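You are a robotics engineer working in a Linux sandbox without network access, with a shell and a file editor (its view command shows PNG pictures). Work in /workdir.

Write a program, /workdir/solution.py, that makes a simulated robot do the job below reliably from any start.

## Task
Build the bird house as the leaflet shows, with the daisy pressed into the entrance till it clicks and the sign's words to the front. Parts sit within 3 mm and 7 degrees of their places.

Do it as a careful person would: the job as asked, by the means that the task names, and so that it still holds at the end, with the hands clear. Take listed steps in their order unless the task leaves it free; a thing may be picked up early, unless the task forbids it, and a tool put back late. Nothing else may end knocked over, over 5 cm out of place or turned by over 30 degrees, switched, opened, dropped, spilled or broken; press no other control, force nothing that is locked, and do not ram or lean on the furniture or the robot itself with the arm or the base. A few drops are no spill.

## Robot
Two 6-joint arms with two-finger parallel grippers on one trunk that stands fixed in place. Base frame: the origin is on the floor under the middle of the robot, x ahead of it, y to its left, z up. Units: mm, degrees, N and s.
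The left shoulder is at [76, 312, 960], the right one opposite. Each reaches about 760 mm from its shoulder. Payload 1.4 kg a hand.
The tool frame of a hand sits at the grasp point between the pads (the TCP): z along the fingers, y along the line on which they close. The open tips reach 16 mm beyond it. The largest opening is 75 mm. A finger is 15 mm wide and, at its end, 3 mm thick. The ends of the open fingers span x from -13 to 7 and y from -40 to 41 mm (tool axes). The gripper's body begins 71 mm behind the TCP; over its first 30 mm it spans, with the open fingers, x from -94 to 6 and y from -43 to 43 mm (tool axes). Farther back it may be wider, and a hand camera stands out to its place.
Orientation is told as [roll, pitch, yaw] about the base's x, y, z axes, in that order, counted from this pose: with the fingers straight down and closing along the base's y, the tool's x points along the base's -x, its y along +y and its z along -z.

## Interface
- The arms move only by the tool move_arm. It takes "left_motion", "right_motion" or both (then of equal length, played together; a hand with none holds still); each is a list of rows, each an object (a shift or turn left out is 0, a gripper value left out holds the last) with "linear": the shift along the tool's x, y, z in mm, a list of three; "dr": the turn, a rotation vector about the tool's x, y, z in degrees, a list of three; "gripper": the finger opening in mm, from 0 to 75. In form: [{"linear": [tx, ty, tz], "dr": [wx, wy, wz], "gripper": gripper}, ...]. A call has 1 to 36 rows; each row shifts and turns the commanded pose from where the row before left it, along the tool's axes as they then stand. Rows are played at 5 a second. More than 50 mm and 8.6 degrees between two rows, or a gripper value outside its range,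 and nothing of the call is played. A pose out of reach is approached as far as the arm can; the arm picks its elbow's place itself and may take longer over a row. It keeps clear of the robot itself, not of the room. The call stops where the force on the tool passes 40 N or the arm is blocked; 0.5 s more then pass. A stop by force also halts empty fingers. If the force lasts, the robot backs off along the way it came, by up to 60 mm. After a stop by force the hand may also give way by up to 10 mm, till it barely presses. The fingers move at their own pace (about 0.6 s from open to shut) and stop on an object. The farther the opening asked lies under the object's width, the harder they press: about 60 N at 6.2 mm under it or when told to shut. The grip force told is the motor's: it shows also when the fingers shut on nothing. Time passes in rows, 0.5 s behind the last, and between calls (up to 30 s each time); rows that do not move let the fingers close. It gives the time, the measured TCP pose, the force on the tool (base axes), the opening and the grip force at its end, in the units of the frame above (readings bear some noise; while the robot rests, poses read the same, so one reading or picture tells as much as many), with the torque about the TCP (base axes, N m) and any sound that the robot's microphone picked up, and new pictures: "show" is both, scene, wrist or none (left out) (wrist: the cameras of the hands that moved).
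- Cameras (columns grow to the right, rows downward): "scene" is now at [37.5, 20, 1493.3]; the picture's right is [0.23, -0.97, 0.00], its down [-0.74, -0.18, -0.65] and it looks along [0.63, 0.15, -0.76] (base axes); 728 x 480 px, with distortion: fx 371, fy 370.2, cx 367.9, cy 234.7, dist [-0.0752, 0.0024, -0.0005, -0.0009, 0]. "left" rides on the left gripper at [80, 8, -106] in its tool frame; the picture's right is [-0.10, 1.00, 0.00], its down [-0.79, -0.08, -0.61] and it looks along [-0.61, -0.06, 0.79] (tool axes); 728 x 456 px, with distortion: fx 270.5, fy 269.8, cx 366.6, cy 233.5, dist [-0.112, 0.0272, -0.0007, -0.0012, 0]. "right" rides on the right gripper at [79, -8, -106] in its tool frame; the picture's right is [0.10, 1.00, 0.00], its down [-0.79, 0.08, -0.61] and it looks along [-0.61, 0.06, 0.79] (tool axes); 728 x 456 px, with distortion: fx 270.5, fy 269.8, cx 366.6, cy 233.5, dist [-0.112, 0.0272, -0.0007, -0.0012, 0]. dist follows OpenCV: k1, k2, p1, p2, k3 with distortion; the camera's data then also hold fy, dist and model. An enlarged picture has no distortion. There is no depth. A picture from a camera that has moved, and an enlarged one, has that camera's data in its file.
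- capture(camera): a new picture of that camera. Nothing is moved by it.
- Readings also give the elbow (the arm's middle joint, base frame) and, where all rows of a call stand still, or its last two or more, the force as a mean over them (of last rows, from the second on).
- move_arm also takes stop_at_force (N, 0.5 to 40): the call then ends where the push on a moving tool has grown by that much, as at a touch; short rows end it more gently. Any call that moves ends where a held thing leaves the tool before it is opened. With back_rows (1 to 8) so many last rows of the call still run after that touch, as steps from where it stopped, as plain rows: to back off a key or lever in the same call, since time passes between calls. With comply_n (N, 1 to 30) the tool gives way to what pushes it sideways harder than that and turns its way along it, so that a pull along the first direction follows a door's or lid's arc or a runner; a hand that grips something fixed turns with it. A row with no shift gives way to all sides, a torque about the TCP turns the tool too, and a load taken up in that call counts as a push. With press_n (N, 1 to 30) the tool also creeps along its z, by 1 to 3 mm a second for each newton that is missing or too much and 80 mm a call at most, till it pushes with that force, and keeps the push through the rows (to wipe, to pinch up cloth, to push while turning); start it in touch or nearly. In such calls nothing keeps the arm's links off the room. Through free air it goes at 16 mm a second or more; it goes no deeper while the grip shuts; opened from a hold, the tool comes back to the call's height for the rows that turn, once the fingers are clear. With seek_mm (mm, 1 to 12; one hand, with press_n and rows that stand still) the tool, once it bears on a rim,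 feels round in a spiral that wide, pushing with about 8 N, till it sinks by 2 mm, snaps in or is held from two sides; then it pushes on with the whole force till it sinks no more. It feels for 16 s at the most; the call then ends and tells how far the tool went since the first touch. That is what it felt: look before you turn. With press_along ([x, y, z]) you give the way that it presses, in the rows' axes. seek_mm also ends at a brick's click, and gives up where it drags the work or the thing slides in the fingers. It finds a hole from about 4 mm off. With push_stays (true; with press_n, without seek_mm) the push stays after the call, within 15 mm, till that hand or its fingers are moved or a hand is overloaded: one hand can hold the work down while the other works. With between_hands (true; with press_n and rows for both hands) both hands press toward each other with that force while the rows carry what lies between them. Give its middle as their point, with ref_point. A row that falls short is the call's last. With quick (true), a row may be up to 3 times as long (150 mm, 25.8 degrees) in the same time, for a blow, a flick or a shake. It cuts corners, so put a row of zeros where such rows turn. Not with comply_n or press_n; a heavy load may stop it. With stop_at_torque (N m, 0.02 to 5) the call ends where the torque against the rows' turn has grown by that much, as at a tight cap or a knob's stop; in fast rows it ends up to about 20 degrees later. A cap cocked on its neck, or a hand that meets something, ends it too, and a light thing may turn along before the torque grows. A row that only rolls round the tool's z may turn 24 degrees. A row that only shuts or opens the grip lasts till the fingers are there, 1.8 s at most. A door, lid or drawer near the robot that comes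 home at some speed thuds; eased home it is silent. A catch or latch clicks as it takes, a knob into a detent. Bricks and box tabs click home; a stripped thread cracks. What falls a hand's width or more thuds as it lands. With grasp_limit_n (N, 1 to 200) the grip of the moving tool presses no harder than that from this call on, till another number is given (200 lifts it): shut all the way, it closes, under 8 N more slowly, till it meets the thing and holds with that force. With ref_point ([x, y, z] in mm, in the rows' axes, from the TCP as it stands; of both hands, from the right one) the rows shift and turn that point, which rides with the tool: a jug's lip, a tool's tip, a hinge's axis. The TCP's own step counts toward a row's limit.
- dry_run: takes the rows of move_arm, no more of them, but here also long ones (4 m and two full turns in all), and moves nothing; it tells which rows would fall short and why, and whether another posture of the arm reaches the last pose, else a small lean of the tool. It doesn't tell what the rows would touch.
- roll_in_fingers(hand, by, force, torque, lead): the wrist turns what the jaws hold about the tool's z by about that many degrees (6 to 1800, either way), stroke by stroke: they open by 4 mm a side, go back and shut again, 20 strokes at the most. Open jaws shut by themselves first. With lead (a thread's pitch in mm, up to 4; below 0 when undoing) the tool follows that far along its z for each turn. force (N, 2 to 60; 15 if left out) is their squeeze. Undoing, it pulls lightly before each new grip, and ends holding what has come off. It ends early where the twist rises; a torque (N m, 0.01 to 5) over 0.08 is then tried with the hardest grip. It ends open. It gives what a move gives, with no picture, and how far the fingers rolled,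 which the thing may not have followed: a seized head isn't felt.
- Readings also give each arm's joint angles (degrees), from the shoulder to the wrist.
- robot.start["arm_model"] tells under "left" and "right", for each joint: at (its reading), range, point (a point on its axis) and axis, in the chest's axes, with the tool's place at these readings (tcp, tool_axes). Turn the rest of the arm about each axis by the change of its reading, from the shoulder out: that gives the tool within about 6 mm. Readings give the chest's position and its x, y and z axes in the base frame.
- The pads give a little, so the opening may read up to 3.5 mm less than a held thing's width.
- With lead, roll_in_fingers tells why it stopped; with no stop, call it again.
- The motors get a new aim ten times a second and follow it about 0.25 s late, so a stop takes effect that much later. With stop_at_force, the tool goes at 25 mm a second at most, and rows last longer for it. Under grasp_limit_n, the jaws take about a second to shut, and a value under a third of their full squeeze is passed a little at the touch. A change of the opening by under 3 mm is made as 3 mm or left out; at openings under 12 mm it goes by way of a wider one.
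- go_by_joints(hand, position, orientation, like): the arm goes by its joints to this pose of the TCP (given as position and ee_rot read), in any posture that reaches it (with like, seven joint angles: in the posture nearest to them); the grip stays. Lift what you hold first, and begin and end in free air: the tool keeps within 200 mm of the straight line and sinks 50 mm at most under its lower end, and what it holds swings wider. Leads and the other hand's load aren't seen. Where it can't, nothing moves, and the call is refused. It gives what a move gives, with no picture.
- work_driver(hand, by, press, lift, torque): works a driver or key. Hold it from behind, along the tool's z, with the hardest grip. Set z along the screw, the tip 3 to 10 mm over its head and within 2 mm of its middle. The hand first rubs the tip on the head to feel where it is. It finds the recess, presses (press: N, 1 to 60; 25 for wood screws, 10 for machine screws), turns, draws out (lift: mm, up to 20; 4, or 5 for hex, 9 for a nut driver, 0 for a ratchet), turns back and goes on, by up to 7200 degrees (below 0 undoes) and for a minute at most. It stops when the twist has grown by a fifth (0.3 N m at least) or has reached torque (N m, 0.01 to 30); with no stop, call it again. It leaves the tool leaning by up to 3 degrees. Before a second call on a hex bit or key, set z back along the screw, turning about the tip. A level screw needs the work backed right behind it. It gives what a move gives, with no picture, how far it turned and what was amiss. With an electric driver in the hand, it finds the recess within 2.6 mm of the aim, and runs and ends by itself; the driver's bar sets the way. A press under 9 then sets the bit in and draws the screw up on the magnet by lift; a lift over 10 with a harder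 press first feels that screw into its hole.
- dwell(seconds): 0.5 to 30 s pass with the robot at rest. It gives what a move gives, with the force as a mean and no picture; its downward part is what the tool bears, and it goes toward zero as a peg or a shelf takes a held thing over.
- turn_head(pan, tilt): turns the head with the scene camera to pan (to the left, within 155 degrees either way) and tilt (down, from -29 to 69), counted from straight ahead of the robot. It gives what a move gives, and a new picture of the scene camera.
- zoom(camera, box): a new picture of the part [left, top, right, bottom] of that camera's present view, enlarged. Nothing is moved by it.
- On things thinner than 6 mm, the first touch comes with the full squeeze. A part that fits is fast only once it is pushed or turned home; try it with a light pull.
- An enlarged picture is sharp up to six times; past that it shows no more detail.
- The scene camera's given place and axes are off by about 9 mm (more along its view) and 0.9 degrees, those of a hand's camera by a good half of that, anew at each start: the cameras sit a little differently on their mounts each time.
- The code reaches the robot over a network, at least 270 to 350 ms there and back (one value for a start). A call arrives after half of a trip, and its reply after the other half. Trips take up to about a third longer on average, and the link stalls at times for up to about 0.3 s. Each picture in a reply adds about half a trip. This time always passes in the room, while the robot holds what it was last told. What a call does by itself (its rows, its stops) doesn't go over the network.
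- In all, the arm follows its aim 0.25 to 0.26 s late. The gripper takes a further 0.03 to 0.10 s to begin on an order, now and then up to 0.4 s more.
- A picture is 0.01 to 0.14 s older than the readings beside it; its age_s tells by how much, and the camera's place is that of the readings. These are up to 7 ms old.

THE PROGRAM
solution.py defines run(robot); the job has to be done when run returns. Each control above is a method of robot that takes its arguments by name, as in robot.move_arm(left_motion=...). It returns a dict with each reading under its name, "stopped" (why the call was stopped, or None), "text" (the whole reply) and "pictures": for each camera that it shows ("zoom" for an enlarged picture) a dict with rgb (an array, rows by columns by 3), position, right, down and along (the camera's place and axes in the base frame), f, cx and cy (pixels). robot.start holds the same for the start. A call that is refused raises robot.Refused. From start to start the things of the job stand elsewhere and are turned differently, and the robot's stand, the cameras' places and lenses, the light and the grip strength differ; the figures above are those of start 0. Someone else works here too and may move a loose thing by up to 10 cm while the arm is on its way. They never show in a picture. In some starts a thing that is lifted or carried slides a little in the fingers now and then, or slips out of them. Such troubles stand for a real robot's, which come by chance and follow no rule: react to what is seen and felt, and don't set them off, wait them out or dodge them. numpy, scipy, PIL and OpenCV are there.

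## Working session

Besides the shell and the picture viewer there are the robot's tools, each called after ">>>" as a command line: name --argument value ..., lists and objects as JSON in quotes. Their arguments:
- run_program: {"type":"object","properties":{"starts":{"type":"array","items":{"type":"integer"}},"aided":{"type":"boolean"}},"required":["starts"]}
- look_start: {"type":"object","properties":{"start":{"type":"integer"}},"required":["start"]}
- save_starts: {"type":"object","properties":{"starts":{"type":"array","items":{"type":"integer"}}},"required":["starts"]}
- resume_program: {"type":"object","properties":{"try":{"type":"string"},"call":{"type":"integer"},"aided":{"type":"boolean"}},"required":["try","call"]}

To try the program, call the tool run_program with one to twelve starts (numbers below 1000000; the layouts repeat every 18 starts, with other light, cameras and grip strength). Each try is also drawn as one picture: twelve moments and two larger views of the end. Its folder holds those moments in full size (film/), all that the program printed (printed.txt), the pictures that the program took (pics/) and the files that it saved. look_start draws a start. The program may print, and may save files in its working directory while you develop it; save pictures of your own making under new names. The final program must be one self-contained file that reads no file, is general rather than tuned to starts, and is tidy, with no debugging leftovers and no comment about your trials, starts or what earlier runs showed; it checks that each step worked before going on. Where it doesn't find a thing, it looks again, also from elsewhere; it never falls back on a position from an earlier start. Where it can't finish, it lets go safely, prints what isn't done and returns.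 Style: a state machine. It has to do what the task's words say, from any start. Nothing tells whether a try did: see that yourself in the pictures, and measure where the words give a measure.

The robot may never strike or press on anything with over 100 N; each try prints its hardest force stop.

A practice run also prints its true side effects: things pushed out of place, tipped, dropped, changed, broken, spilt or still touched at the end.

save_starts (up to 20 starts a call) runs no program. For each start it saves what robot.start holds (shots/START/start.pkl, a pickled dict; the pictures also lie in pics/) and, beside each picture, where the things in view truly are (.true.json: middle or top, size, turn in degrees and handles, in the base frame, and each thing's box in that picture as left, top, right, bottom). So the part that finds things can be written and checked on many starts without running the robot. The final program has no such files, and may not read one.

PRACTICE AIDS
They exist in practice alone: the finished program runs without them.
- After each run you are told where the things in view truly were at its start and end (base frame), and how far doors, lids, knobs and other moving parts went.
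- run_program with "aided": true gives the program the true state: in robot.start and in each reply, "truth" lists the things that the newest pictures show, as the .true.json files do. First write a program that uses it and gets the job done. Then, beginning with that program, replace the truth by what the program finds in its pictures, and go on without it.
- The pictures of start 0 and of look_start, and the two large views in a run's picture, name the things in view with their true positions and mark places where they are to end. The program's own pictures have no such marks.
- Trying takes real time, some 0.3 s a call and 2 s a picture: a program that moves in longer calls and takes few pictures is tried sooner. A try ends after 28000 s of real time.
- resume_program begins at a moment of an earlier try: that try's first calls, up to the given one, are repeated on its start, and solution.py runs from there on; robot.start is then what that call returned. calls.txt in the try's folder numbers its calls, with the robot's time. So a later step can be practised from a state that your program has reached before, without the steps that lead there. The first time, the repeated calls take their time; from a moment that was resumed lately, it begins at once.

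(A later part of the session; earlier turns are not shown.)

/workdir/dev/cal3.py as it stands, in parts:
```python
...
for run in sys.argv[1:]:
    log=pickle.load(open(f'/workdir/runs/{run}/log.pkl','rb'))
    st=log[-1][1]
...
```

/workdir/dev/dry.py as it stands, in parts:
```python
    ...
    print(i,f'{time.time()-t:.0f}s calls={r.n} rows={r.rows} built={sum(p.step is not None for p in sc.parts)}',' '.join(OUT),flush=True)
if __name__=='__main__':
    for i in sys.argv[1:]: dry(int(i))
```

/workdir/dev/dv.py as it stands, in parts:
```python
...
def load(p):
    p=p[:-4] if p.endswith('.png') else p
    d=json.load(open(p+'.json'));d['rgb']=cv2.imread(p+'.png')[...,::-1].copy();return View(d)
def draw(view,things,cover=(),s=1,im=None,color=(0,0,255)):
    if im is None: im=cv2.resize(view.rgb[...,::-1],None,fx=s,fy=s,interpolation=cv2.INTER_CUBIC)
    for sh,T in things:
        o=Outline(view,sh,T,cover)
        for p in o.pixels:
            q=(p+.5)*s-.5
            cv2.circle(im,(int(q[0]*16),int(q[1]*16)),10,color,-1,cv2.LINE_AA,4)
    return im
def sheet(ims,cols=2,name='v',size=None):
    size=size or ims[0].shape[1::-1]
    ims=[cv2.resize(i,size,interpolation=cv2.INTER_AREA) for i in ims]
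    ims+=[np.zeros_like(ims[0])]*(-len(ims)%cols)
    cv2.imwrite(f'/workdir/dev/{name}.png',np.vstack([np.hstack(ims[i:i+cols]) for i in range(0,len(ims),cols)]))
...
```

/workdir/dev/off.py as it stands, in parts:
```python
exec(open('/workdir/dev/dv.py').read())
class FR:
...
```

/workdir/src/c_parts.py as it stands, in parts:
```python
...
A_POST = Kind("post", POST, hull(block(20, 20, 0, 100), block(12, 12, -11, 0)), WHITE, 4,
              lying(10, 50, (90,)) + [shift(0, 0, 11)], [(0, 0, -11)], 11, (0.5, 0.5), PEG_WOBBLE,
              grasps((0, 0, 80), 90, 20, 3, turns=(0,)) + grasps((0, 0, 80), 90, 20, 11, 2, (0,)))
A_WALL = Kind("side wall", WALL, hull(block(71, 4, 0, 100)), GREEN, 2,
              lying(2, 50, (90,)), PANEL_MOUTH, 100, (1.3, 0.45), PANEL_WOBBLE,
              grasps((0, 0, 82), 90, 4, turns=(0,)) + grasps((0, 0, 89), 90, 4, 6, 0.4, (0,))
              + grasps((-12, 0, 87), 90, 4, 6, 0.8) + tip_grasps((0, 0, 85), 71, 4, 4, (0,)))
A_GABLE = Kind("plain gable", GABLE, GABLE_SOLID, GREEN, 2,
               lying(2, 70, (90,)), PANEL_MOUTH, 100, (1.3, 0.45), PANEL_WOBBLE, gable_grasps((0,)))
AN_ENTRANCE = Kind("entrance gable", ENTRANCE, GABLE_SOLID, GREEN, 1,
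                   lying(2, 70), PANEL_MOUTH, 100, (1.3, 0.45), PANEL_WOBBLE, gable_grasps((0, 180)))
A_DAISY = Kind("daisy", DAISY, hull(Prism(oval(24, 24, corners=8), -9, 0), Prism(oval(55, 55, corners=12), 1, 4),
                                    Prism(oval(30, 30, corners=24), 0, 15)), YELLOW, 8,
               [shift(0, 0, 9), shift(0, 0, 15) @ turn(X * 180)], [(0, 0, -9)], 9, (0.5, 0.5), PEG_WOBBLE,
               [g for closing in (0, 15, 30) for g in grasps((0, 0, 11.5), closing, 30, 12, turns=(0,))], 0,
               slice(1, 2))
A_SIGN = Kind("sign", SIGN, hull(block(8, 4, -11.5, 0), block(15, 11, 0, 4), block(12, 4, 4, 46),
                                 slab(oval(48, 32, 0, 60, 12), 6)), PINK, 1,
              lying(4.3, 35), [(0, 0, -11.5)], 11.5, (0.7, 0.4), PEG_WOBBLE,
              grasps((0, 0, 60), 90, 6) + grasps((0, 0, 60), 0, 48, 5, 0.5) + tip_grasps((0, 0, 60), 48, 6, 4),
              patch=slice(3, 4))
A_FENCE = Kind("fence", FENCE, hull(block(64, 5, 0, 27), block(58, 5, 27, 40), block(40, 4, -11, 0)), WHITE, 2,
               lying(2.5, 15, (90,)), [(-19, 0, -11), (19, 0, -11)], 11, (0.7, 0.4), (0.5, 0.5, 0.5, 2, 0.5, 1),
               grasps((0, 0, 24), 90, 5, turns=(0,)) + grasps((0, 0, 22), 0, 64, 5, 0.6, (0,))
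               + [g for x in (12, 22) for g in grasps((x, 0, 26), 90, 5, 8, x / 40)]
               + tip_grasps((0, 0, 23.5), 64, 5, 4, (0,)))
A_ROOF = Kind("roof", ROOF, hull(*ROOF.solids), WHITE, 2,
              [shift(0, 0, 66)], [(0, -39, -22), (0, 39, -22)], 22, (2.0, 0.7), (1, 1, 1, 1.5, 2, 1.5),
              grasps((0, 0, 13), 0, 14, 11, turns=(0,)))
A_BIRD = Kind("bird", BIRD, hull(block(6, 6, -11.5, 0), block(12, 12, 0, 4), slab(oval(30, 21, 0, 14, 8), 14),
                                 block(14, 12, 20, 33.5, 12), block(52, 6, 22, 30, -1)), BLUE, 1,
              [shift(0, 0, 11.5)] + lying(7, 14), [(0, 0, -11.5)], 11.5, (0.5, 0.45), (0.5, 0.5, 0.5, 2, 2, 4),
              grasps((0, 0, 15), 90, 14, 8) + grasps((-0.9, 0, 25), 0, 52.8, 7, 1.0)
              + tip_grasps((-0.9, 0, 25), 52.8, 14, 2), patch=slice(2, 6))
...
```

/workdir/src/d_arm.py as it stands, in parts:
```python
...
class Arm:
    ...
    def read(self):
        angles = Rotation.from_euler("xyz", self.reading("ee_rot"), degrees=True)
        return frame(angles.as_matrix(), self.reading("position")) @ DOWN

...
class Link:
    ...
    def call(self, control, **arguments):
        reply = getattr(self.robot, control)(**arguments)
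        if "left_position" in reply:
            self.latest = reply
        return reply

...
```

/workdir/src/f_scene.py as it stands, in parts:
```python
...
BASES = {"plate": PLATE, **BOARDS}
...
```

View /workdir/runs/012_start0/film.png

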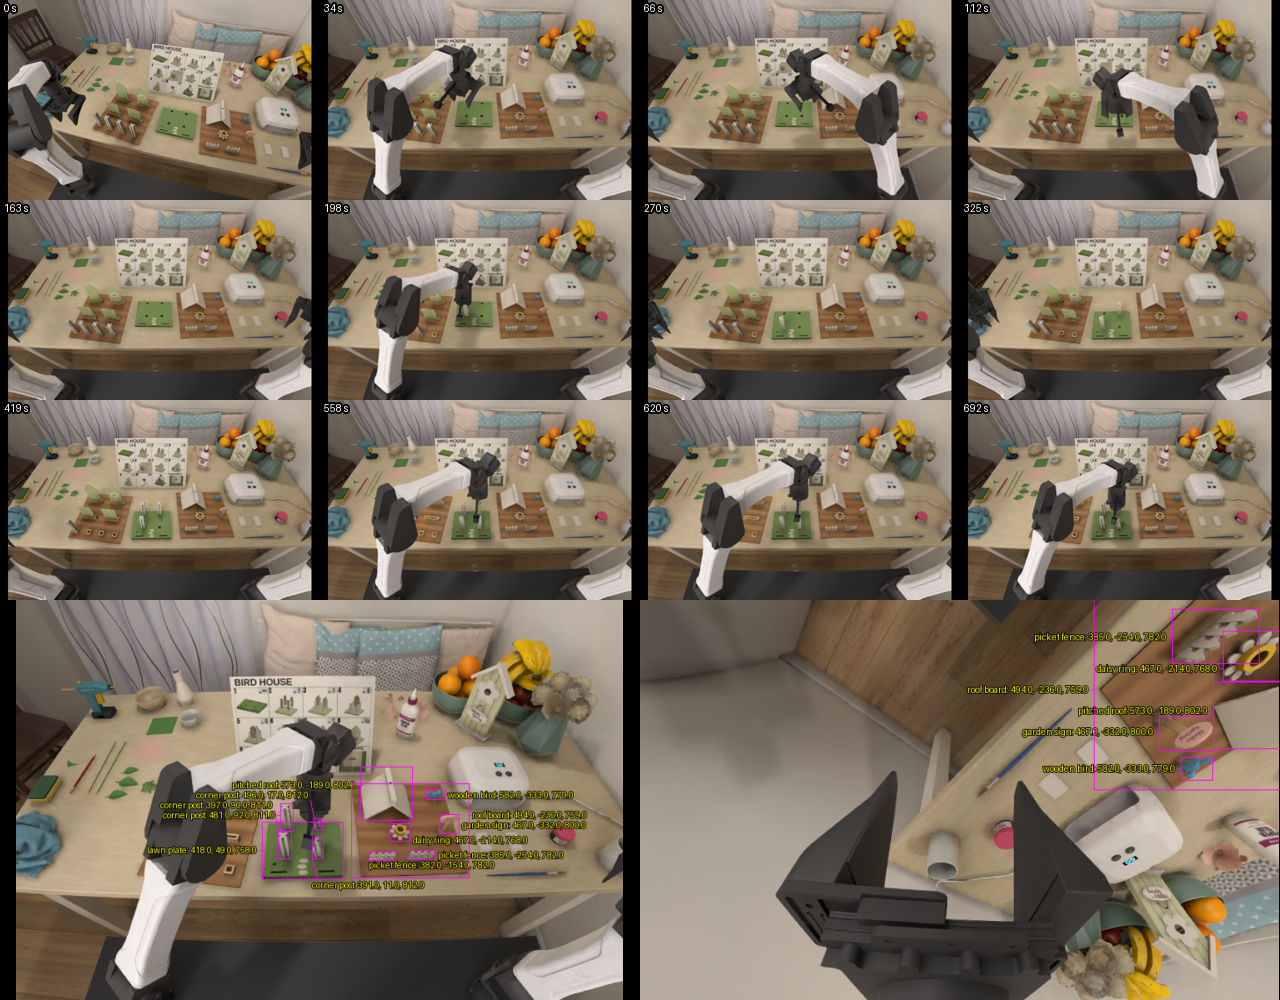

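```bash
cd /workdir && awk '$1>=256 && $1<=352' runs/012_start0/spy.txt | cut -c1-190 | grep -v -E "capture|zoom" | sed 's/stopped=None {}//'; awk '$1>=270 && $1<=352' runs/012_start0/vision.txt | cut -c1-130 | head -90
```

```text
257 move_arm {'left_motion': 36} t=469.2 p=[309.7, 463.9, 985.2] r=[6.4, -8.0, 38.8] f=[3.0, 1.0, -0.3] gap=28.1 g=0.2 
258 move_arm {'left_motion': 13} t=472.7 p=[176.6, 523.3, 1018.3] r=[1.6, -1.7, 54.8] f=[0.9, 2.0, 0.1] gap=28.1 g=0.1 
259 turn_head {'pan': 0.0, 'tilt': 52} t=474.0 p=[185.2, -521.8, 1019.1] r=[-0.5, 0.2, -54.9] f=[-1.1, -0.1, -0.1] gap=74.9 g=0.1 
262 move_arm {'left_motion': 33} t=483.5 p=[449.8, 240.3, 884.8] r=[-2.1, -31.1, 85.0] f=[1.0, -0.7, 0.6] gap=18.2 g=0.1 
264 move_arm {'left_motion': 6} t=486.1 p=[448.9, 250.9, 861.3] r=[-2.2, -31.3, 84.4] f=[-0.5, -0.3, 0.8] gap=18.2 g=0.0 
265 move_arm {'left_motion': 5} t=487.9 p=[449.7, 260.0, 845.9] r=[-1.6, -31.7, 84.1] f=[-0.1, -1.3, 0.3] gap=18.2 g=0.1 
266 move_arm {'left_motion': 1} t=489.2 p=[449.1, 260.4, 845.5] r=[-1.3, -31.9, 83.8] f=[-0.5, 0.4, -0.6] gap=3.1 g=60.3 
267 move_arm {'left_motion': 6} t=491.2 p=[447.3, 261.3, 874.9] r=[-0.7, -32.0, 83.6] f=[0.3, -0.2, -0.5] gap=3.1 g=59.9 
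268 move_arm {'left_motion': 15} t=495.1 p=[437.8, 5.1, 1001.6] r=[0.0, -31.8, 1.2] f=[2.5, -1.8, 1.9] gap=3.1 g=59.8 
271 move_arm {'left_motion': 5} t=498.2 p=[438.4, 4.3, 967.9] r=[0.2, -31.9, 1.2] f=[2.2, -1.5, 0.1] gap=3.1 g=60.0 
272 move_arm {'left_motion': 4} t=499.8 p=[438.5, 4.0, 959.6] r=[0.1, -32.0, 1.2] f=[1.6, -0.5, 0.6] gap=3.1 g=59.8 
275 move_arm {'left_motion': 6} t=503.2 p=[440.0, 3.3, 961.2] r=[-0.3, -32.5, 1.2] f=[1.3, -1.0, -1.3] gap=3.1 g=59.7 
278 move_arm {'left_motion': 4} t=506.1 p=[442.3, 0.1, 958.6] r=[-1.1, -33.3, 1.5] f=[2.4, -2.1, 1.7] gap=3.1 g=59.8 
279 move_arm {'left_motion': 1} t=507.1 p=[443.6, -0.3, 958.4] r=[-1.3, -33.8, 1.7] f=[1.2, -1.3, 1.9] gap=3.1 g=59.7 
280 move_arm {'left_motion': 4} t=508.8 p=[439.3, 3.1, 961.6] r=[-0.2, -32.9, 1.1] f=[-0.7, 0.6, -0.7] gap=3.1 g=60.0 
281 move_arm {'left_motion': 6} t=510.8 p=[439.8, 3.2, 962.0] r=[-0.1, -33.1, 0.8] f=[1.9, -1.6, 1.6] gap=3.1 g=59.7 
284 move_arm {'left_motion': 6} t=514.1 p=[440.5, 2.3, 961.0] r=[-0.1, -33.1, 0.8] f=[-0.1, -0.9, 0.3] gap=3.1 g=59.8 
287 move_arm {'left_motion': 4} t=517.1 p=[442.9, 0.0, 958.1] r=[-0.8, -33.9, 1.2] f=[1.3, -2.2, 2.7] gap=3.1 g=59.9 
288 move_arm {'left_motion': 1} t=518.1 p=[444.7, -0.7, 957.9] r=[-1.3, -34.4, 1.6] f=[-0.2, 1.4, 1.7] gap=3.1 g=59.7 
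289 move_arm {'left_motion': 4} t=519.8 p=[440.2, 3.3, 959.3] r=[0.0, -33.2, 0.9] f=[-0.3, 1.2, -0.8] gap=3.1 g=60.4 
290 move_arm {'left_motion': 6} t=521.8 p=[440.5, 2.6, 960.5] r=[-0.5, -32.8, 1.0] f=[1.2, -0.8, 0.9] gap=3.1 g=60.2 
293 move_arm {'left_motion': 6} t=525.1 p=[441.6, 4.2, 958.8] r=[-0.3, -32.4, 1.2] f=[3.0, -3.6, 1.9] gap=3.1 g=60.3 
296 move_arm {'left_motion': 6} t=528.4 p=[441.7, 3.8, 958.6] r=[-0.3, -32.5, 1.2] f=[-1.3, -0.3, -0.4] gap=3.1 g=59.9 
299 move_arm {'left_motion': 4} t=531.4 p=[445.8, 2.1, 958.7] r=[-1.4, -33.7, 2.0] f=[4.4, -4.7, 4.5] gap=3.1 g=59.5 
300 move_arm {'left_motion': 1} t=532.5 p=[442.4, 5.4, 959.1] r=[-0.2, -32.7, 1.4] f=[-2.9, 2.2, -1.6] gap=3.1 g=59.9 
301 move_arm {'left_motion': 6} t=534.5 p=[442.9, 3.6, 961.5] r=[-0.2, -32.5, 0.9] f=[0.1, 0.2, 0.8] gap=3.1 g=59.6 
304 move_arm {'left_motion': 6} t=537.8 p=[443.0, 4.4, 958.6] r=[-0.5, -32.5, 1.6] f=[2.6, -2.4, 1.8] gap=3.1 g=60.0 
307 move_arm {'left_motion': 4} t=540.8 p=[444.9, 0.4, 958.0] r=[-1.6, -33.5, 2.1] f=[-3.9, 3.5, 0.4] gap=3.1 g=60.1 
308 move_arm {'left_motion': 1} t=541.8 p=[442.9, 3.8, 958.2] r=[-0.5, -32.6, 1.6] f=[-3.9, 4.9, -2.9] gap=3.1 g=60.5 
309 move_arm {'left_motion': 6} t=543.9 p=[443.7, 3.7, 959.7] r=[-0.4, -32.6, 1.2] f=[3.8, -3.9, 1.6] gap=3.1 g=60.1 
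312 move_arm {'left_motion': 6} t=547.2 p=[443.4, 3.9, 959.5] r=[-0.2, -32.4, 1.2] f=[0.9, -1.1, 0.7] gap=3.1 g=59.7 
315 move_arm {'left_motion': 4} t=550.1 p=[446.7, 1.5, 958.4] r=[-1.2, -33.4, 1.8] f=[0.8, -0.9, 3.2] gap=3.1 g=59.8 
316 move_arm {'left_motion': 1} t=551.2 p=[448.8, -1.5, 958.0] r=[-1.6, -34.2, 2.1] f=[2.6, -1.1, 4.3] gap=3.1 g=59.7 
317 move_arm {'left_motion': 4} t=552.9 p=[444.2, 5.0, 958.5] r=[0.0, -32.8, 1.3] f=[-0.9, 1.4, -0.5] gap=3.1 g=59.9 
318 move_arm {'left_motion': 6} t=554.9 p=[443.0, 4.1, 958.5] r=[-0.3, -32.7, 1.4] f=[1.4, -1.1, 1.3] gap=3.1 g=60.0 
321 move_arm {'left_motion': 6} t=558.3 p=[442.5, 3.9, 958.7] r=[-0.1, -32.7, 1.1] f=[1.5, -2.3, 1.2] gap=3.1 g=60.2 
324 move_arm {'left_motion': 6} t=561.7 p=[441.5, 2.8, 958.3] r=[-0.3, -32.6, 1.1] f=[0.4, -0.8, -1.4] gap=3.1 g=59.5 
327 move_arm {'left_motion': 6} t=565.0 p=[442.3, 2.6, 958.1] r=[-0.4, -33.5, 1.7] f=[1.1, -1.1, 1.7] gap=3.1 g=60.3 
330 move_arm {'left_motion': 6} t=568.3 p=[442.6, 2.1, 959.7] r=[-0.3, -34.2, 1.0] f=[1.3, -1.1, 1.5] gap=3.1 g=60.3 
333 move_arm {'left_motion': 6} t=572.3 p=[448.5, 0.1, 960.3] r=[-1.4, -28.9, 1.9] f=[0.7, -0.3, 2.7] gap=3.1 g=60.1 
336 move_arm {'left_motion': 6} t=575.6 p=[450.5, -1.2, 960.5] r=[-1.0, -29.3, -0.7] f=[1.6, -1.0, 4.2] gap=3.1 g=59.7 
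339 move_arm {'left_motion': 6} t=578.9 p=[451.2, -1.2, 959.9] r=[-1.0, -29.6, -1.8] f=[2.2, -1.1, 4.8] gap=3.1 g=60.2 
342 move_arm {'left_motion': 6} t=582.1 p=[448.8, 0.9, 959.4] r=[-0.2, -29.1, -3.1] f=[0.5, -0.8, 6.4] gap=3.1 g=59.8 
345 move_arm {'left_motion': 6} t=585.5 p=[450.6, -0.3, 959.4] r=[-0.8, -29.2, -1.5] f=[0.1, -1.2, 6.2] gap=3.1 g=59.5 
348 move_arm {'left_motion': 6} t=588.8 p=[449.2, 1.2, 959.0] r=[-0.4, -28.9, -2.0] f=[-0.1, -1.1, 6.5] gap=3.1 g=59.4 
351 move_arm {'left_motion': 6} t=592.1 p=[448.1, 5.9, 953.0] r=[0.6, -27.9, -1.3] f=[2.8, -2.0, 8.5] gap=3.1 g=60.7 
270 side wall sup=0.86 n=133 d=[-0.26 -0.    0.53  0.03  0.32 -0.03] at=[451.   12.4 911. ] yaw=1.0 up=1.00
270 plate sup=0.96 n=162 d=[-0.51  0.69  0.52  0.13  0.04  0.03] at=[430.8  51.7 766.5] yaw=-89.0 up=1.00
270 post sup=0.75 n=51 d=[-0.02  0.01  0.03 -0.18 -0.26  1.91] at=[411.5   9.4 766.9] yaw=1.2 up=1.00
270 post sup=0.85 n=324 d=[ 0.16  0.15 -0.01 -0.2   0.32  0.02] at=[495.9  10.8 766.8] yaw=1.3 up=1.00
274 side wall sup=0.83 n=127 d=[-1.18 -0.    0.   -0.    0.39 -0.03] at=[450.5  11.4 868.8] yaw=1.0 up=1.00
274 plate sup=0.97 n=162 d=[ 0.8   0.25  0.25  0.09 -0.08  0.03] at=[430.7  50.8 766.5] yaw=-89.0 up=1.00
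274 post sup=0.79 n=180 d=[-0.06 -0.02 -0.11 -0.01 -0.04  0.26] at=[411.4   8.4 766.8] yaw=1.4 up=1.00
274 post sup=0.79 n=188 d=[ 0.01  0.1  -0.01  0.07  0.11  0.55] at=[495.8  10.  766.9] yaw=1.9 up=1.00
277 side wall sup=0.91 n=140 d=[-0.69  0.04  0.26  0.03  0.04 -0.06] at=[452.1  10.2 870.6] yaw=0.7 up=1.00
277 plate sup=0.95 n=152 d=[-0.74  0.65 -0.21 -0.05 -0.04  0.14] at=[431.3  51.5 766.3] yaw=-88.9 up=1.00
277 post sup=0.78 n=159 d=[-0.06  0.01  0.   -0.02 -0.02 -0.  ] at=[412.    9.2 766.6] yaw=1.6 up=1.00
277 post sup=0.88 n=351 d=[ 0.06  0.    0.02 -0.05 -0.05 -0.25] at=[496.6  10.9 766.7] yaw=1.8 up=1.00
283 side wall sup=0.88 n=135 d=[-0.45 -0.1  -0.12 -0.05  0.21 -0.01] at=[452.4  10.3 871.2] yaw=0.4 up=1.00
283 plate sup=0.95 n=155 d=[ 0.46 -0.22 -0.19 -0.09 -0.01 -0.07] at=[431.1  51.1 766.1] yaw=-89.0 up=1.00
283 post sup=0.76 n=143 d=[-0.08 -0.01 -0.01  0.01 -0.12  0.13] at=[411.7   8.7 766.5] yaw=1.6 up=1.00
283 post sup=0.85 n=351 d=[-0.06  0.   -0.01  0.07 -0.15 -0.17] at=[496.3  10.4 766.4] yaw=1.5 up=1.00
286 side wall sup=0.87 n=134 d=[ 0.12  0.08  0.19  0.06 -0.17 -0.01] at=[453.2   9.5 870.4] yaw=0.4 up=1.00
286 plate sup=0.96 n=154 d=[ 0.17  0.11  0.01 -0.03 -0.01 -0.02] at=[431.2  50.9 766.1] yaw=-89.0 up=1.00
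286 post sup=0.77 n=143 d=[-0.05 -0.04 -0.03  0.03 -0.02 -0.11] at=[411.8   8.5 766.5] yaw=1.5 up=1.00
286 post sup=0.88 n=357 d=[-0.   -0.15  0.02  0.01 -0.01  0.1 ] at=[496.4  10.  766.4] yaw=1.6 up=1.00
292 side wall sup=0.86 n=134 d=[-0.68 -0.04  0.09 -0.01  0.14 -0.07] at=[452.1   9.2 870. ] yaw=0.3 up=1.00
292 plate sup=0.96 n=150 d=[-1.35  0.61 -0.    0.   -0.01  0.17] at=[431.8  52.2 766.1] yaw=-88.8 up=1.00
292 post sup=0.79 n=153 d=[-0.03  0.03  0.01 -0.01 -0.   -0.07] at=[412.4   9.8 766.5] yaw=1.6 up=1.00
292 post sup=0.84 n=337 d=[-0.01  0.01  0.05  0.   -0.01 -0.43] at=[497.1  11.6 766.5] yaw=1.3 up=1.00
295 side wall sup=0.89 n=138 d=[ 0.88 -0.01  0.29  0.   -0.5  -0.01] at=[453.4  11.  868.7] yaw=0.7 up=1.00
295 plate sup=0.96 n=153 d=[-0.02  0.13  0.18 -0.04 -0.04 -0.01] at=[432.   52.3 766.3] yaw=-88.8 up=1.00
295 post sup=0.77 n=157 d=[-0.03  0.03 -0.06  0.02 -0.02  0.02] at=[412.5   9.9 766.7] yaw=1.6 up=1.00
295 post sup=0.87 n=346 d=[ 0.01 -0.02 -0.03 -0.04  0.05  0.22] at=[497.2  11.6 766.6] yaw=1.6 up=1.00
298 side wall sup=0.88 n=135 d=[-0.06 -0.05 -0.28 -0.02  0.23  0.01] at=[453.6  10.6 868.2] yaw=0.7 up=1.00
298 plate sup=0.97 n=154 d=[ 0.25 -0.35 -0.01 -0.1   0.02 -0.09] at=[431.6  52.  766.3] yaw=-88.9 up=1.00
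298 post sup=0.76 n=150 d=[-0.07 -0.05 -0.08  0.04 -0.11  0.12] at=[412.1   9.6 766.6] yaw=1.6 up=1.00
298 post sup=0.87 n=352 d=[ 0.11 -0.05  0.13  0.29  0.17  0.11] at=[496.9  11.2 766.6] yaw=1.6 up=1.00
303 side wall sup=0.89 n=139 d=[-0.68  0.03  0.08  0.03  0.16 -0.06] at=[454.1  10.5 871.1] yaw=0.3 up=1.00
303 plate sup=0.96 n=154 d=[ 0.1  -0.15 -0.17 -0.1   0.03 -0.01] at=[431.5  51.9 766.1] yaw=-88.9 up=1.00
303 post sup=0.72 n=125 d=[-0.05 -0.02 -0.08 -0.01  0.04  0.03] at=[411.9   9.5 766.4] yaw=1.7 up=1.00
303 post sup=0.87 n=365 d=[-0.11  0.11 -0.14 -0.22 -0.48 -0.61] at=[496.6  11.1 766.2] yaw=1.0 up=1.00
306 side wall sup=0.87 n=136 d=[-0.44  0.01  0.    0.01  0.12 -0.05] at=[453.8  11.  868.2] yaw=0.8 up=1.00
306 plate sup=0.97 n=153 d=[-0.88  0.53  0.28 -0.   -0.05  0.05] at=[432.   52.8 766.4] yaw=-88.9 up=1.00
306 post sup=0.75 n=140 d=[-0.05 -0.04 -0.06  0.01 -0.12  0.07] at=[412.3  10.3 766.6] yaw=1.8 up=1.00
306 post sup=0.87 n=358 d=[-0.06 -0.06 -0.    0.25  0.39 -0.18] at=[497.1  12.  766.5] yaw=0.8 up=1.00
311 side wall sup=0.88 n=136 d=[-0.06 -0.08  0.19 -0.02 -0.13 -0.09] at=[454.6  10.3 869.5] yaw=0.4 up=1.00
311 plate sup=0.97 n=154 d=[ 0.83 -0.18  0.32  0.03 -0.06  0.01] at=[431.8  52.  766.7] yaw=-88.9 up=1.00
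311 post sup=0.76 n=133 d=[-0.03 -0.02 -0.05  0.02  0.17 -0.1 ] at=[412.2   9.5 766.9] yaw=1.7 up=1.00
311 post sup=0.87 n=357 d=[ 0.05  0.01 -0.04 -0.2  -0.32  0.17] at=[497.   11.2 766.8] yaw=1.0 up=1.00
314 side wall sup=0.84 n=131 d=[-0.53 -0.05 -0.18 -0.04  0.29 -0.  ] at=[453.4  10.7 869.2] yaw=0.5 up=1.00
314 plate sup=0.97 n=151 d=[-0.09 -0.21 -0.27 -0.07  0.06 -0.09] at=[431.6  52.  766.5] yaw=-89.0 up=1.00
314 post sup=0.76 n=135 d=[-0.04 -0.03 -0.06  0.02 -0.06  0.02] at=[411.8   9.5 766.6] yaw=1.6 up=1.00
314 post sup=0.87 n=365 d=[-0.21  0.04 -0.06 -0.01  0.06 -0.1 ] at=[496.5  11.2 766.4] yaw=0.8 up=1.00
320 side wall sup=0.81 n=126 d=[-0.21 -0.03  0.2  -0.   -0.08 -0.15] at=[453.3  10.8 868.3] yaw=0.5 up=1.00
320 plate sup=0.97 n=151 d=[ 1.01 -0.55 -0.09  0.03 -0.05 -0.11] at=[431.1  51.  766.4] yaw=-89.1 up=1.00
320 post sup=0.72 n=130 d=[-0.02 -0.03  0.05 -0.05  0.08  0.04] at=[411.2   8.5 766.6] yaw=1.6 up=1.00
320 post sup=0.80 n=200 d=[ 0.07 -0.05  0.08  0.29  0.39  0.88] at=[496.   10.1 766.5] yaw=1.6 up=1.00
323 side wall sup=0.83 n=129 d=[-0.15 -0.01  0.18  0.02 -0.09 -0.09] at=[452.6  10.8 868.7] yaw=0.2 up=1.00
323 plate sup=0.98 n=152 d=[ 0.13 -0.08  0.13  0.06  0.06  0.02] at=[431.   50.9 766.5] yaw=-89.0 up=1.00
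323 post sup=0.77 n=140 d=[-0.02  0.02 -0.02 -0.02  0.06 -0.12] at=[411.1   8.4 766.6] yaw=1.4 up=1.00
323 post sup=0.81 n=196 d=[-0.02  0.02  0.04 -0.08  0.1   0.2 ] at=[495.9  10.  766.6] yaw=1.8 up=1.00
326 side wall sup=0.82 n=127 d=[-2.31 -0.15 -0.56 -0.06  1.17 -0.08] at=[449.2   9.3 867.8] yaw=0.0 up=1.00
326 plate sup=0.97 n=152 d=[-0.38  0.06 -0.34 -0.04  0.01 -0.03] at=[431.   51.3 766.2] yaw=-89.1 up=1.00
326 post sup=0.76 n=146 d=[-0.04  0.03 -0.04  0.05 -0.05  0.05] at=[411.1   8.8 766.2] yaw=1.5 up=1.00
326 post sup=0.88 n=347 d=[-0.1  -0.15 -0.12 -0.25 -0.26 -0.34] at=[495.8  10.2 766.1] yaw=1.4 up=1.00
329 side wall sup=0.88 n=136 d=[-2.01  0.28  0.02  0.15  0.61  0.01] at=[449.3   9.3 867.5] yaw=0.6 up=1.00
329 plate sup=0.97 n=150 d=[ 0.61 -0.22  0.23 -0.   -0.06 -0.01] at=[430.8  50.7 766.4] yaw=-89.1 up=1.00
329 post sup=0.77 n=130 d=[-0.05 -0.08 -0.04 -0.04  0.02  0.11] at=[410.9   8.1 766.5] yaw=1.6 up=1.00
329 post sup=0.78 n=186 d=[-0.03 -0.02  0.03  0.44  0.5  -0.18] at=[495.6   9.5 766.4] yaw=1.2 up=1.00
332 side wall sup=0.67 n=104 d=[-1.97  0.1  -0.09  0.05  0.67 -0.01] at=[448.8   9.  868.9] yaw=-0.1 up=1.00
332 side wall sup=0.92 n=142 d=[ 3.19 -0.35  1.29 -0.34  5.16 -0.08] at=[457.8   8.6 875.4] yaw=-0.1 up=0.99
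332 plate sup=0.97 n=148 d=[-0.38  0.07  0.15  0.05  0.01  0.  ] at=[430.9  51.  766.6] yaw=-89.1 up=1.00
332 post sup=0.72 n=110 d=[ 0.01 -0.03  0.04 -0.    0.12  0.04] at=[410.9   8.5 766.6] yaw=1.6 up=1.00
332 post sup=0.88 n=382 d=[-0.22 -0.03 -0.16 -0.42 -0.23 -0.05] at=[495.4   9.9 766.5] yaw=1.2 up=1.00
335 side wall sup=0.90 n=144 d=[-0.11 -0.15 -0.44 -0.08  0.35 -0.06] at=[456.1   5.  876.1] yaw=0.3 up=1.00
335 plate sup=0.96 n=155 d=[-1.5   0.32 -0.27  0.03  0.06  0.23] at=[431.2  52.5 766.3] yaw=-88.9 up=1.00
335 post sup=0.81 n=124 d=[ 0.02  0.03  0.01 -0.02  0.26 -0.09] at=[411.4  10.  766.3] yaw=1.7 up=1.00
335 post sup=0.77 n=359 d=[ 0.01 -0.2  -0.15  1.91 -0.01 -1.35] at=[495.9  11.4 766. ] yaw=0.1 up=1.00
338 side wall sup=0.88 n=142 d=[ 0.41 -0.07 -0.4  -0.02  0.12 -0.05] at=[459.1   4.1 875.8] yaw=-2.2 up=1.00
338 plate sup=0.97 n=157 d=[ 0.21  0.05 -0.28 -0.07  0.02 -0.04] at=[431.2  52.3 766. ] yaw=-88.9 up=1.00
338 post sup=0.77 n=102 d=[-0.01 -0.01  0.1  -0.06 -0.07  0.18] at=[411.4   9.7 766.2] yaw=1.9 up=1.00
338 post sup=0.72 n=291 d=[ 0.05 -0.29 -0.01  0.92  0.16 -2.49] at=[496.   10.9 765.6] yaw=-2.5 up=1.00
341 side wall sup=0.89 n=144 d=[ 0.08 -0.02 -0.3  -0.01  0.19 -0.03] at=[460.3   4.1 874.9] yaw=-3.4 up=1.00
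341 plate sup=0.96 n=153 d=[-0.2  -0.31 -0.38 -0.12  0.   -0.01] at=[430.9  52.5 765.6] yaw=-88.9 up=1.00
341 post sup=0.73 n=84 d=[-0.03  0.04  0.06  0.06 -0.17 -0.08] at=[411.1  10.  765.9] yaw=1.8 up=1.00
341 post sup=0.75 n=365 d=[-0.08 -0.35 -0.08  0.51  0.39 -2.88] at=[495.5  10.7 765. ] yaw=-5.3 up=1.00
344 side wall sup=0.90 n=146 d=[ 0.18  0.02 -0.33  0.04  0.16  0.03] at=[457.4   7.2 874.1] yaw=-4.3 up=1.00
344 plate sup=0.97 n=161 d=[-0.1   0.19 -0.19 -0.13  0.   -0.06] at=[431.1  52.6 765.4] yaw=-89.0 up=1.00
344 post sup=0.78 n=128 d=[-0.04  0.27 -0.09  0.2  -0.13 -0.18] at=[411.2  10.4 765.6] yaw=1.6 up=1.00
344 post sup=0.76 n=351 d=[ 0.13 -0.13  0.01 -1.31  0.56  0.68] at=[495.8  10.6 764.7] yaw=-4.7 up=1.00
347 side wall sup=0.89 n=144 d=[ 0.06 -0.03 -0.3  -0.02  0.2  -0.  ] at=[459.3   5.2 873.8] yaw=-2.9 up=1.00
347 plate sup=0.95 n=154 d=[-0.24 -0.34 -0.05 -0.06 -0.02  0.  ] at=[430.8  52.9 765.4] yaw=-89.0 up=1.00
347 post sup=0.78 n=98 d=[ 0.    0.    0.08  0.04 -0.02  0.07] at=[410.8  10.6 765.7] yaw=1.6 up=1.00
347 post sup=0.75 n=359 d=[-0.04  0.03 -0.12  0.75 -0.11 -0.23] at=[495.4  10.9 764.5] yaw=-4.9 up=1.00
350 side wall sup=0.89 n=144 d=[ 0.23  0.03 -0.21  0.02  0.05  0.01] at=[457.7   7.2 873.3] yaw=-3.2 up=1.00
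```

```bash
cd /workdir && ls runs/012_start0/pics | sed -n '1,12p'; ls runs/012_start0/pics | wc -l; ls runs/012_start0/pics | awk -F_ '$1>=130 && $1<=150' | tr '\n' ' '; sed -n '275,290p' runs/012_start0/calls.txt | cut -c1-200; cat runs/012_start0/pics/$(ls runs/012_start0/pics | sed -n '21p') | head -c 900
```

```text
000_left.json
000_left.png
000_right.json
000_right.png
000_scene.json
000_scene.png
004_scene.json
004_scene.png
005_zoom.json
005_zoom.png
006_zoom.json
006_zoom.png
460
130_zoom.json 130_zoom.png 139_left.json 139_left.png 140_zoom.json 140_zoom.png 144_scene.json 144_scene.png 145_zoom.json 145_zoom.png 148_zoom.json 148_zoom.png 275 503.2 s move_arm
276 503.5 s capture
277 504.0 s zoom
278 506.1 s move_arm
279 507.1 s move_arm
280 508.8 s move_arm
281 510.8 s move_arm
282 511.1 s capture
283 511.6 s zoom
284 514.1 s move_arm
285 514.4 s capture
286 515.0 s zoom
287 517.1 s move_arm
288 518.1 s move_arm
289 519.8 s move_arm
290 521.8 s move_arm
{"position": [36.8, -0.2, 1489.2], "right": [-0.0014, -1.0, 0.0], "down": [-0.7889, 0.0011, -0.6145], "along": [0.6145, -0.0009, -0.7889], "f": 2072.2, "cx": 1425.5, "cy": -168.7, "age_s": 0.023}
```

```bash
cd /workdir && cat > dev/show.py <<'E'
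# usage: show.py run call [call...] : pictures used in the fits logged at these calls, with fitted outlines
exec(open('/workdir/dev/dv.py').read())
SH={k.name:k.shape for k in (A_POST,A_WALL,A_GABLE,AN_ENTRANCE,A_DAISY,A_SIGN,A_FENCE,A_ROOF,A_BIRD)};SH.update(BASES)
def pic(run,n):
    return load([p for p in glob.glob(f'/workdir/runs/{run}/pics/{n:03d}_*.png')][0])
def show(run,calls,overlay=True,s=1):
    L=pickle.load(open(f'/workdir/runs/{run}/log.pkl','rb'));ims=[]
    for c in calls:
        es=[e for e in L if any(n==c for n,_ in e[2])]
        v=pic(run,c)
        im=cv2.resize(v.rgb[...,::-1],None,fx=s,fy=s,interpolation=cv2.INTER_CUBIC)
        if es and overlay:
            v.pose=[p for n,p in es[0][2] if n==c][0]
            things=[(SH[e[1]],e[4]) for e in es if e[1] in SH]
            for k,t in enumerate(things): draw(v,[t],[o for o in things if o[0] is not t[0]],s,im,[(0,0,255),(255,0,0),(0,255,255),(255,0,255)][k%4])
        cv2.putText(im,str(c),(5,20),0,.7,(255,255,255),2);ims.append(im)
    return ims
if __name__=='__main__':
    a=sys.argv[1:];raw='raw' in a;a=[x for x in a if x!='raw']
    ims=show(a[0],[int(x) for x in a[1:]],not raw);sheet(ims,2 if len(ims)>1 else 1,size=(728,456))
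E
python dev/show.py 012_start0 285 286 297 298
```

```text
Traceback (most recent call last):
  File "/workdir/dev/show.py", line 20, in <module>
    ims=show(a[0],[int(x) for x in a[1:]],not raw);sheet(ims,2 if len(ims)>1 else 1,size=(728,456))
  File "/workdir/dev/show.py", line 10, in show
    v=pic(run,c)
  File "/workdir/dev/show.py", line 5, in pic
    return load([p for p in glob.glob(f'/workdir/runs/{run}/pics/{n:03d}_*.png')][0])
                ~~~~~~~~~~~~~~~~~~~~~~~~~~~~~~~~~~~~~~~~~~~~~~~~~~~~~~~~~~~~~~~~~^^^
IndexError: list index out of range
```

View /workdir/dev/v.png

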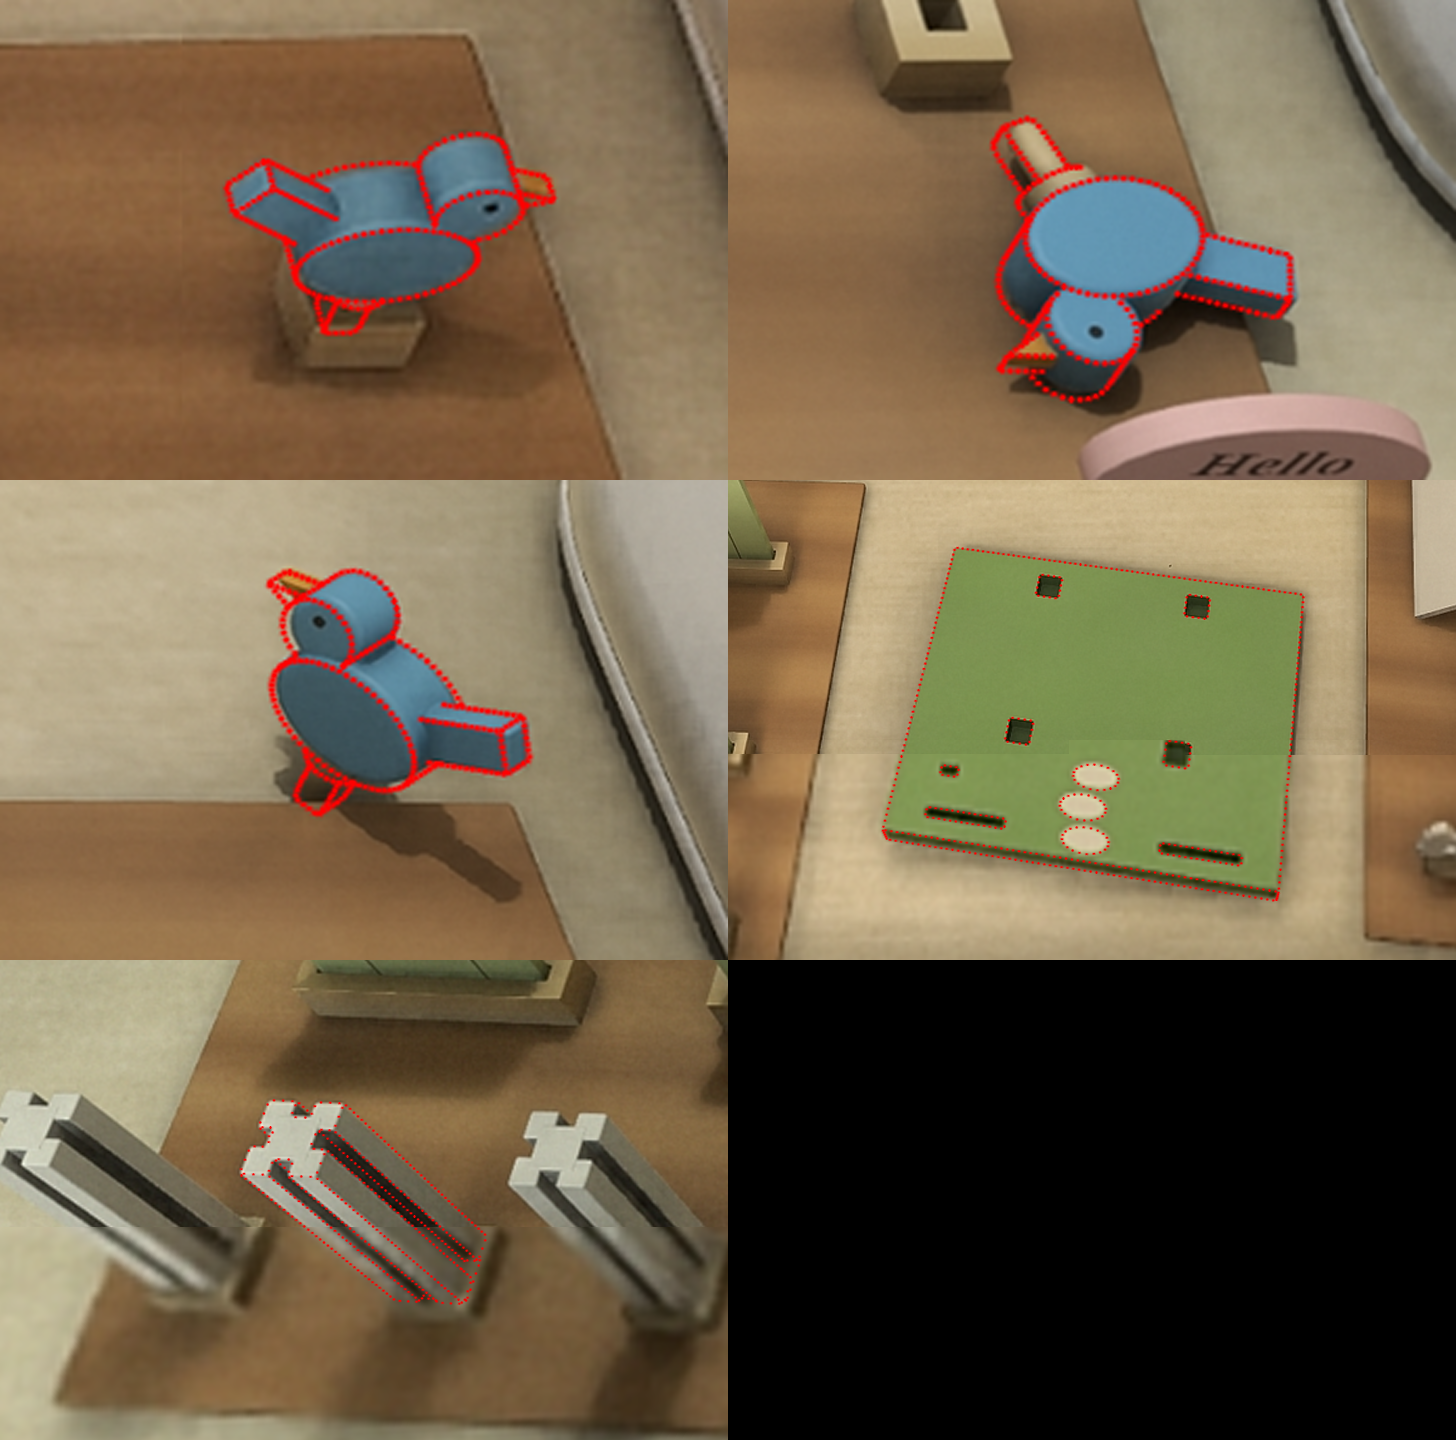

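```bash
cd /workdir && ls runs/012_start0/pics | grep png | tr '\n' ' ' | cut -c1-4000; echo; grep -c -E "capture|zoom|turn_head" runs/012_start0/calls.txt; head -12 runs/012_start0/calls.txt
```

```text
000_left.png 000_right.png 000_scene.png 004_scene.png 005_zoom.png 006_zoom.png 007_zoom.png 008_zoom.png 009_zoom.png 010_zoom.png 011_zoom.png 012_zoom.png 014_zoom.png 015_zoom.png 016_zoom.png 017_zoom.png 018_zoom.png 019_zoom.png 020_zoom.png 021_zoom.png 022_zoom.png 024_zoom.png 025_zoom.png 030_zoom.png 032_zoom.png 034_zoom.png 036_zoom.png 039_zoom.png 047_zoom.png 050_zoom.png 051_zoom.png 053_zoom.png 056_zoom.png 058_zoom.png 062_scene.png 063_zoom.png 068_zoom.png 071_zoom.png 072_zoom.png 074_zoom.png 077_zoom.png 079_zoom.png 083_scene.png 084_zoom.png 089_zoom.png 091_zoom.png 092_zoom.png 095_zoom.png 097_zoom.png 100_zoom.png 104_scene.png 105_zoom.png 108_zoom.png 115_left.png 116_zoom.png 119_left.png 120_zoom.png 122_left.png 123_zoom.png 126_left.png 127_zoom.png 129_left.png 130_zoom.png 139_left.png 140_zoom.png 144_scene.png 145_zoom.png 148_zoom.png 154_left.png 156_left.png 169_scene.png 170_zoom.png 172_zoom.png 179_left.png 180_zoom.png 183_left.png 184_zoom.png 186_left.png 187_zoom.png 196_left.png 197_zoom.png 201_scene.png 202_zoom.png 203_zoom.png 205_zoom.png 212_left.png 213_zoom.png 216_left.png 217_zoom.png 219_left.png 220_zoom.png 222_left.png 223_zoom.png 225_left.png 226_zoom.png 228_left.png 229_zoom.png 232_left.png 233_zoom.png 238_left.png 239_zoom.png 241_left.png 242_zoom.png 244_left.png 245_zoom.png 247_left.png 248_zoom.png 251_left.png 252_zoom.png 260_left.png 261_zoom.png 265_scene.png 266_zoom.png 268_zoom.png 276_left.png 277_zoom.png 280_left.png 281_zoom.png 290_left.png 291_zoom.png 295_scene.png 296_zoom.png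 297_zoom.png 299_zoom.png 305_left.png 306_zoom.png 310_left.png 311_zoom.png 313_left.png 314_zoom.png 319_left.png 320_zoom.png 322_left.png 323_zoom.png 328_left.png 329_zoom.png 331_left.png 332_zoom.png 335_left.png 336_zoom.png 340_left.png 341_zoom.png 343_left.png 344_zoom.png 348_left.png 349_zoom.png 351_left.png 352_zoom.png 357_left.png 358_zoom.png 361_left.png 362_zoom.png 364_left.png 365_zoom.png 367_left.png 368_zoom.png 370_left.png 371_zoom.png 373_left.png 374_zoom.png 376_left.png 377_zoom.png 379_left.png 380_zoom.png 382_left.png 383_zoom.png 385_left.png 386_zoom.png 389_left.png 390_zoom.png 392_left.png 393_zoom.png 395_left.png 396_zoom.png 398_left.png 399_zoom.png 401_left.png 402_zoom.png 404_left.png 405_zoom.png 407_left.png 408_zoom.png 410_left.png 411_zoom.png 413_left.png 414_zoom.png 416_left.png 417_zoom.png 420_left.png 421_zoom.png 423_left.png 424_zoom.png 426_left.png 427_zoom.png 429_left.png 430_zoom.png 432_left.png 433_zoom.png 435_left.png 436_zoom.png 438_left.png 439_zoom.png 441_left.png 442_zoom.png 444_left.png 445_zoom.png 448_left.png 449_zoom.png 451_left.png 452_zoom.png 454_left.png 455_zoom.png 457_left.png 458_zoom.png 460_left.png 461_zoom.png 463_left.png 464_zoom.png 466_left.png 467_zoom.png 469_left.png 470_zoom.png 472_left.png 473_zoom.png 475_left.png 476_zoom.png 478_left.png 479_zoom.png 482_left.png 483_zoom.png 

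227
1 2.7 s move_arm
2 5.6 s move_arm
3 7.1 s turn_head
4 7.8 s zoom
5 8.8 s zoom
6 9.3 s zoom
7 9.8 s zoom
8 10.6 s zoom
9 11.1 s zoom
10 11.7 s zoom
11 12.3 s zoom
12 12.9 s zoom
```

```bash
cd /workdir && python - <<'E'
import re
s=open('dev/show.py').read()
s=s.replace("""    return load([p for p in glob.glob(f'/workdir/runs/{run}/pics/{n:03d}_*.png')][0])""","""    fs=sorted(glob.glob(f'/workdir/runs/{run}/pics/*.png'),key=lambda p:int(p.split('/')[-1].split('_')[0]));fs=[f for f in fs if '/000_' not in f]
    ns=[int(l.split()[0]) for l in open(f'/workdir/runs/{run}/spy.txt') if l.split()[1] in ('capture','zoom','turn_head')]
    return load(fs[len(fs)-len(ns)+ns.index(n)])""")
open('dev/show.py','w').write(s)
E
python dev/show.py 012_start0 285 286 297 298
```

```text
(no output)
```

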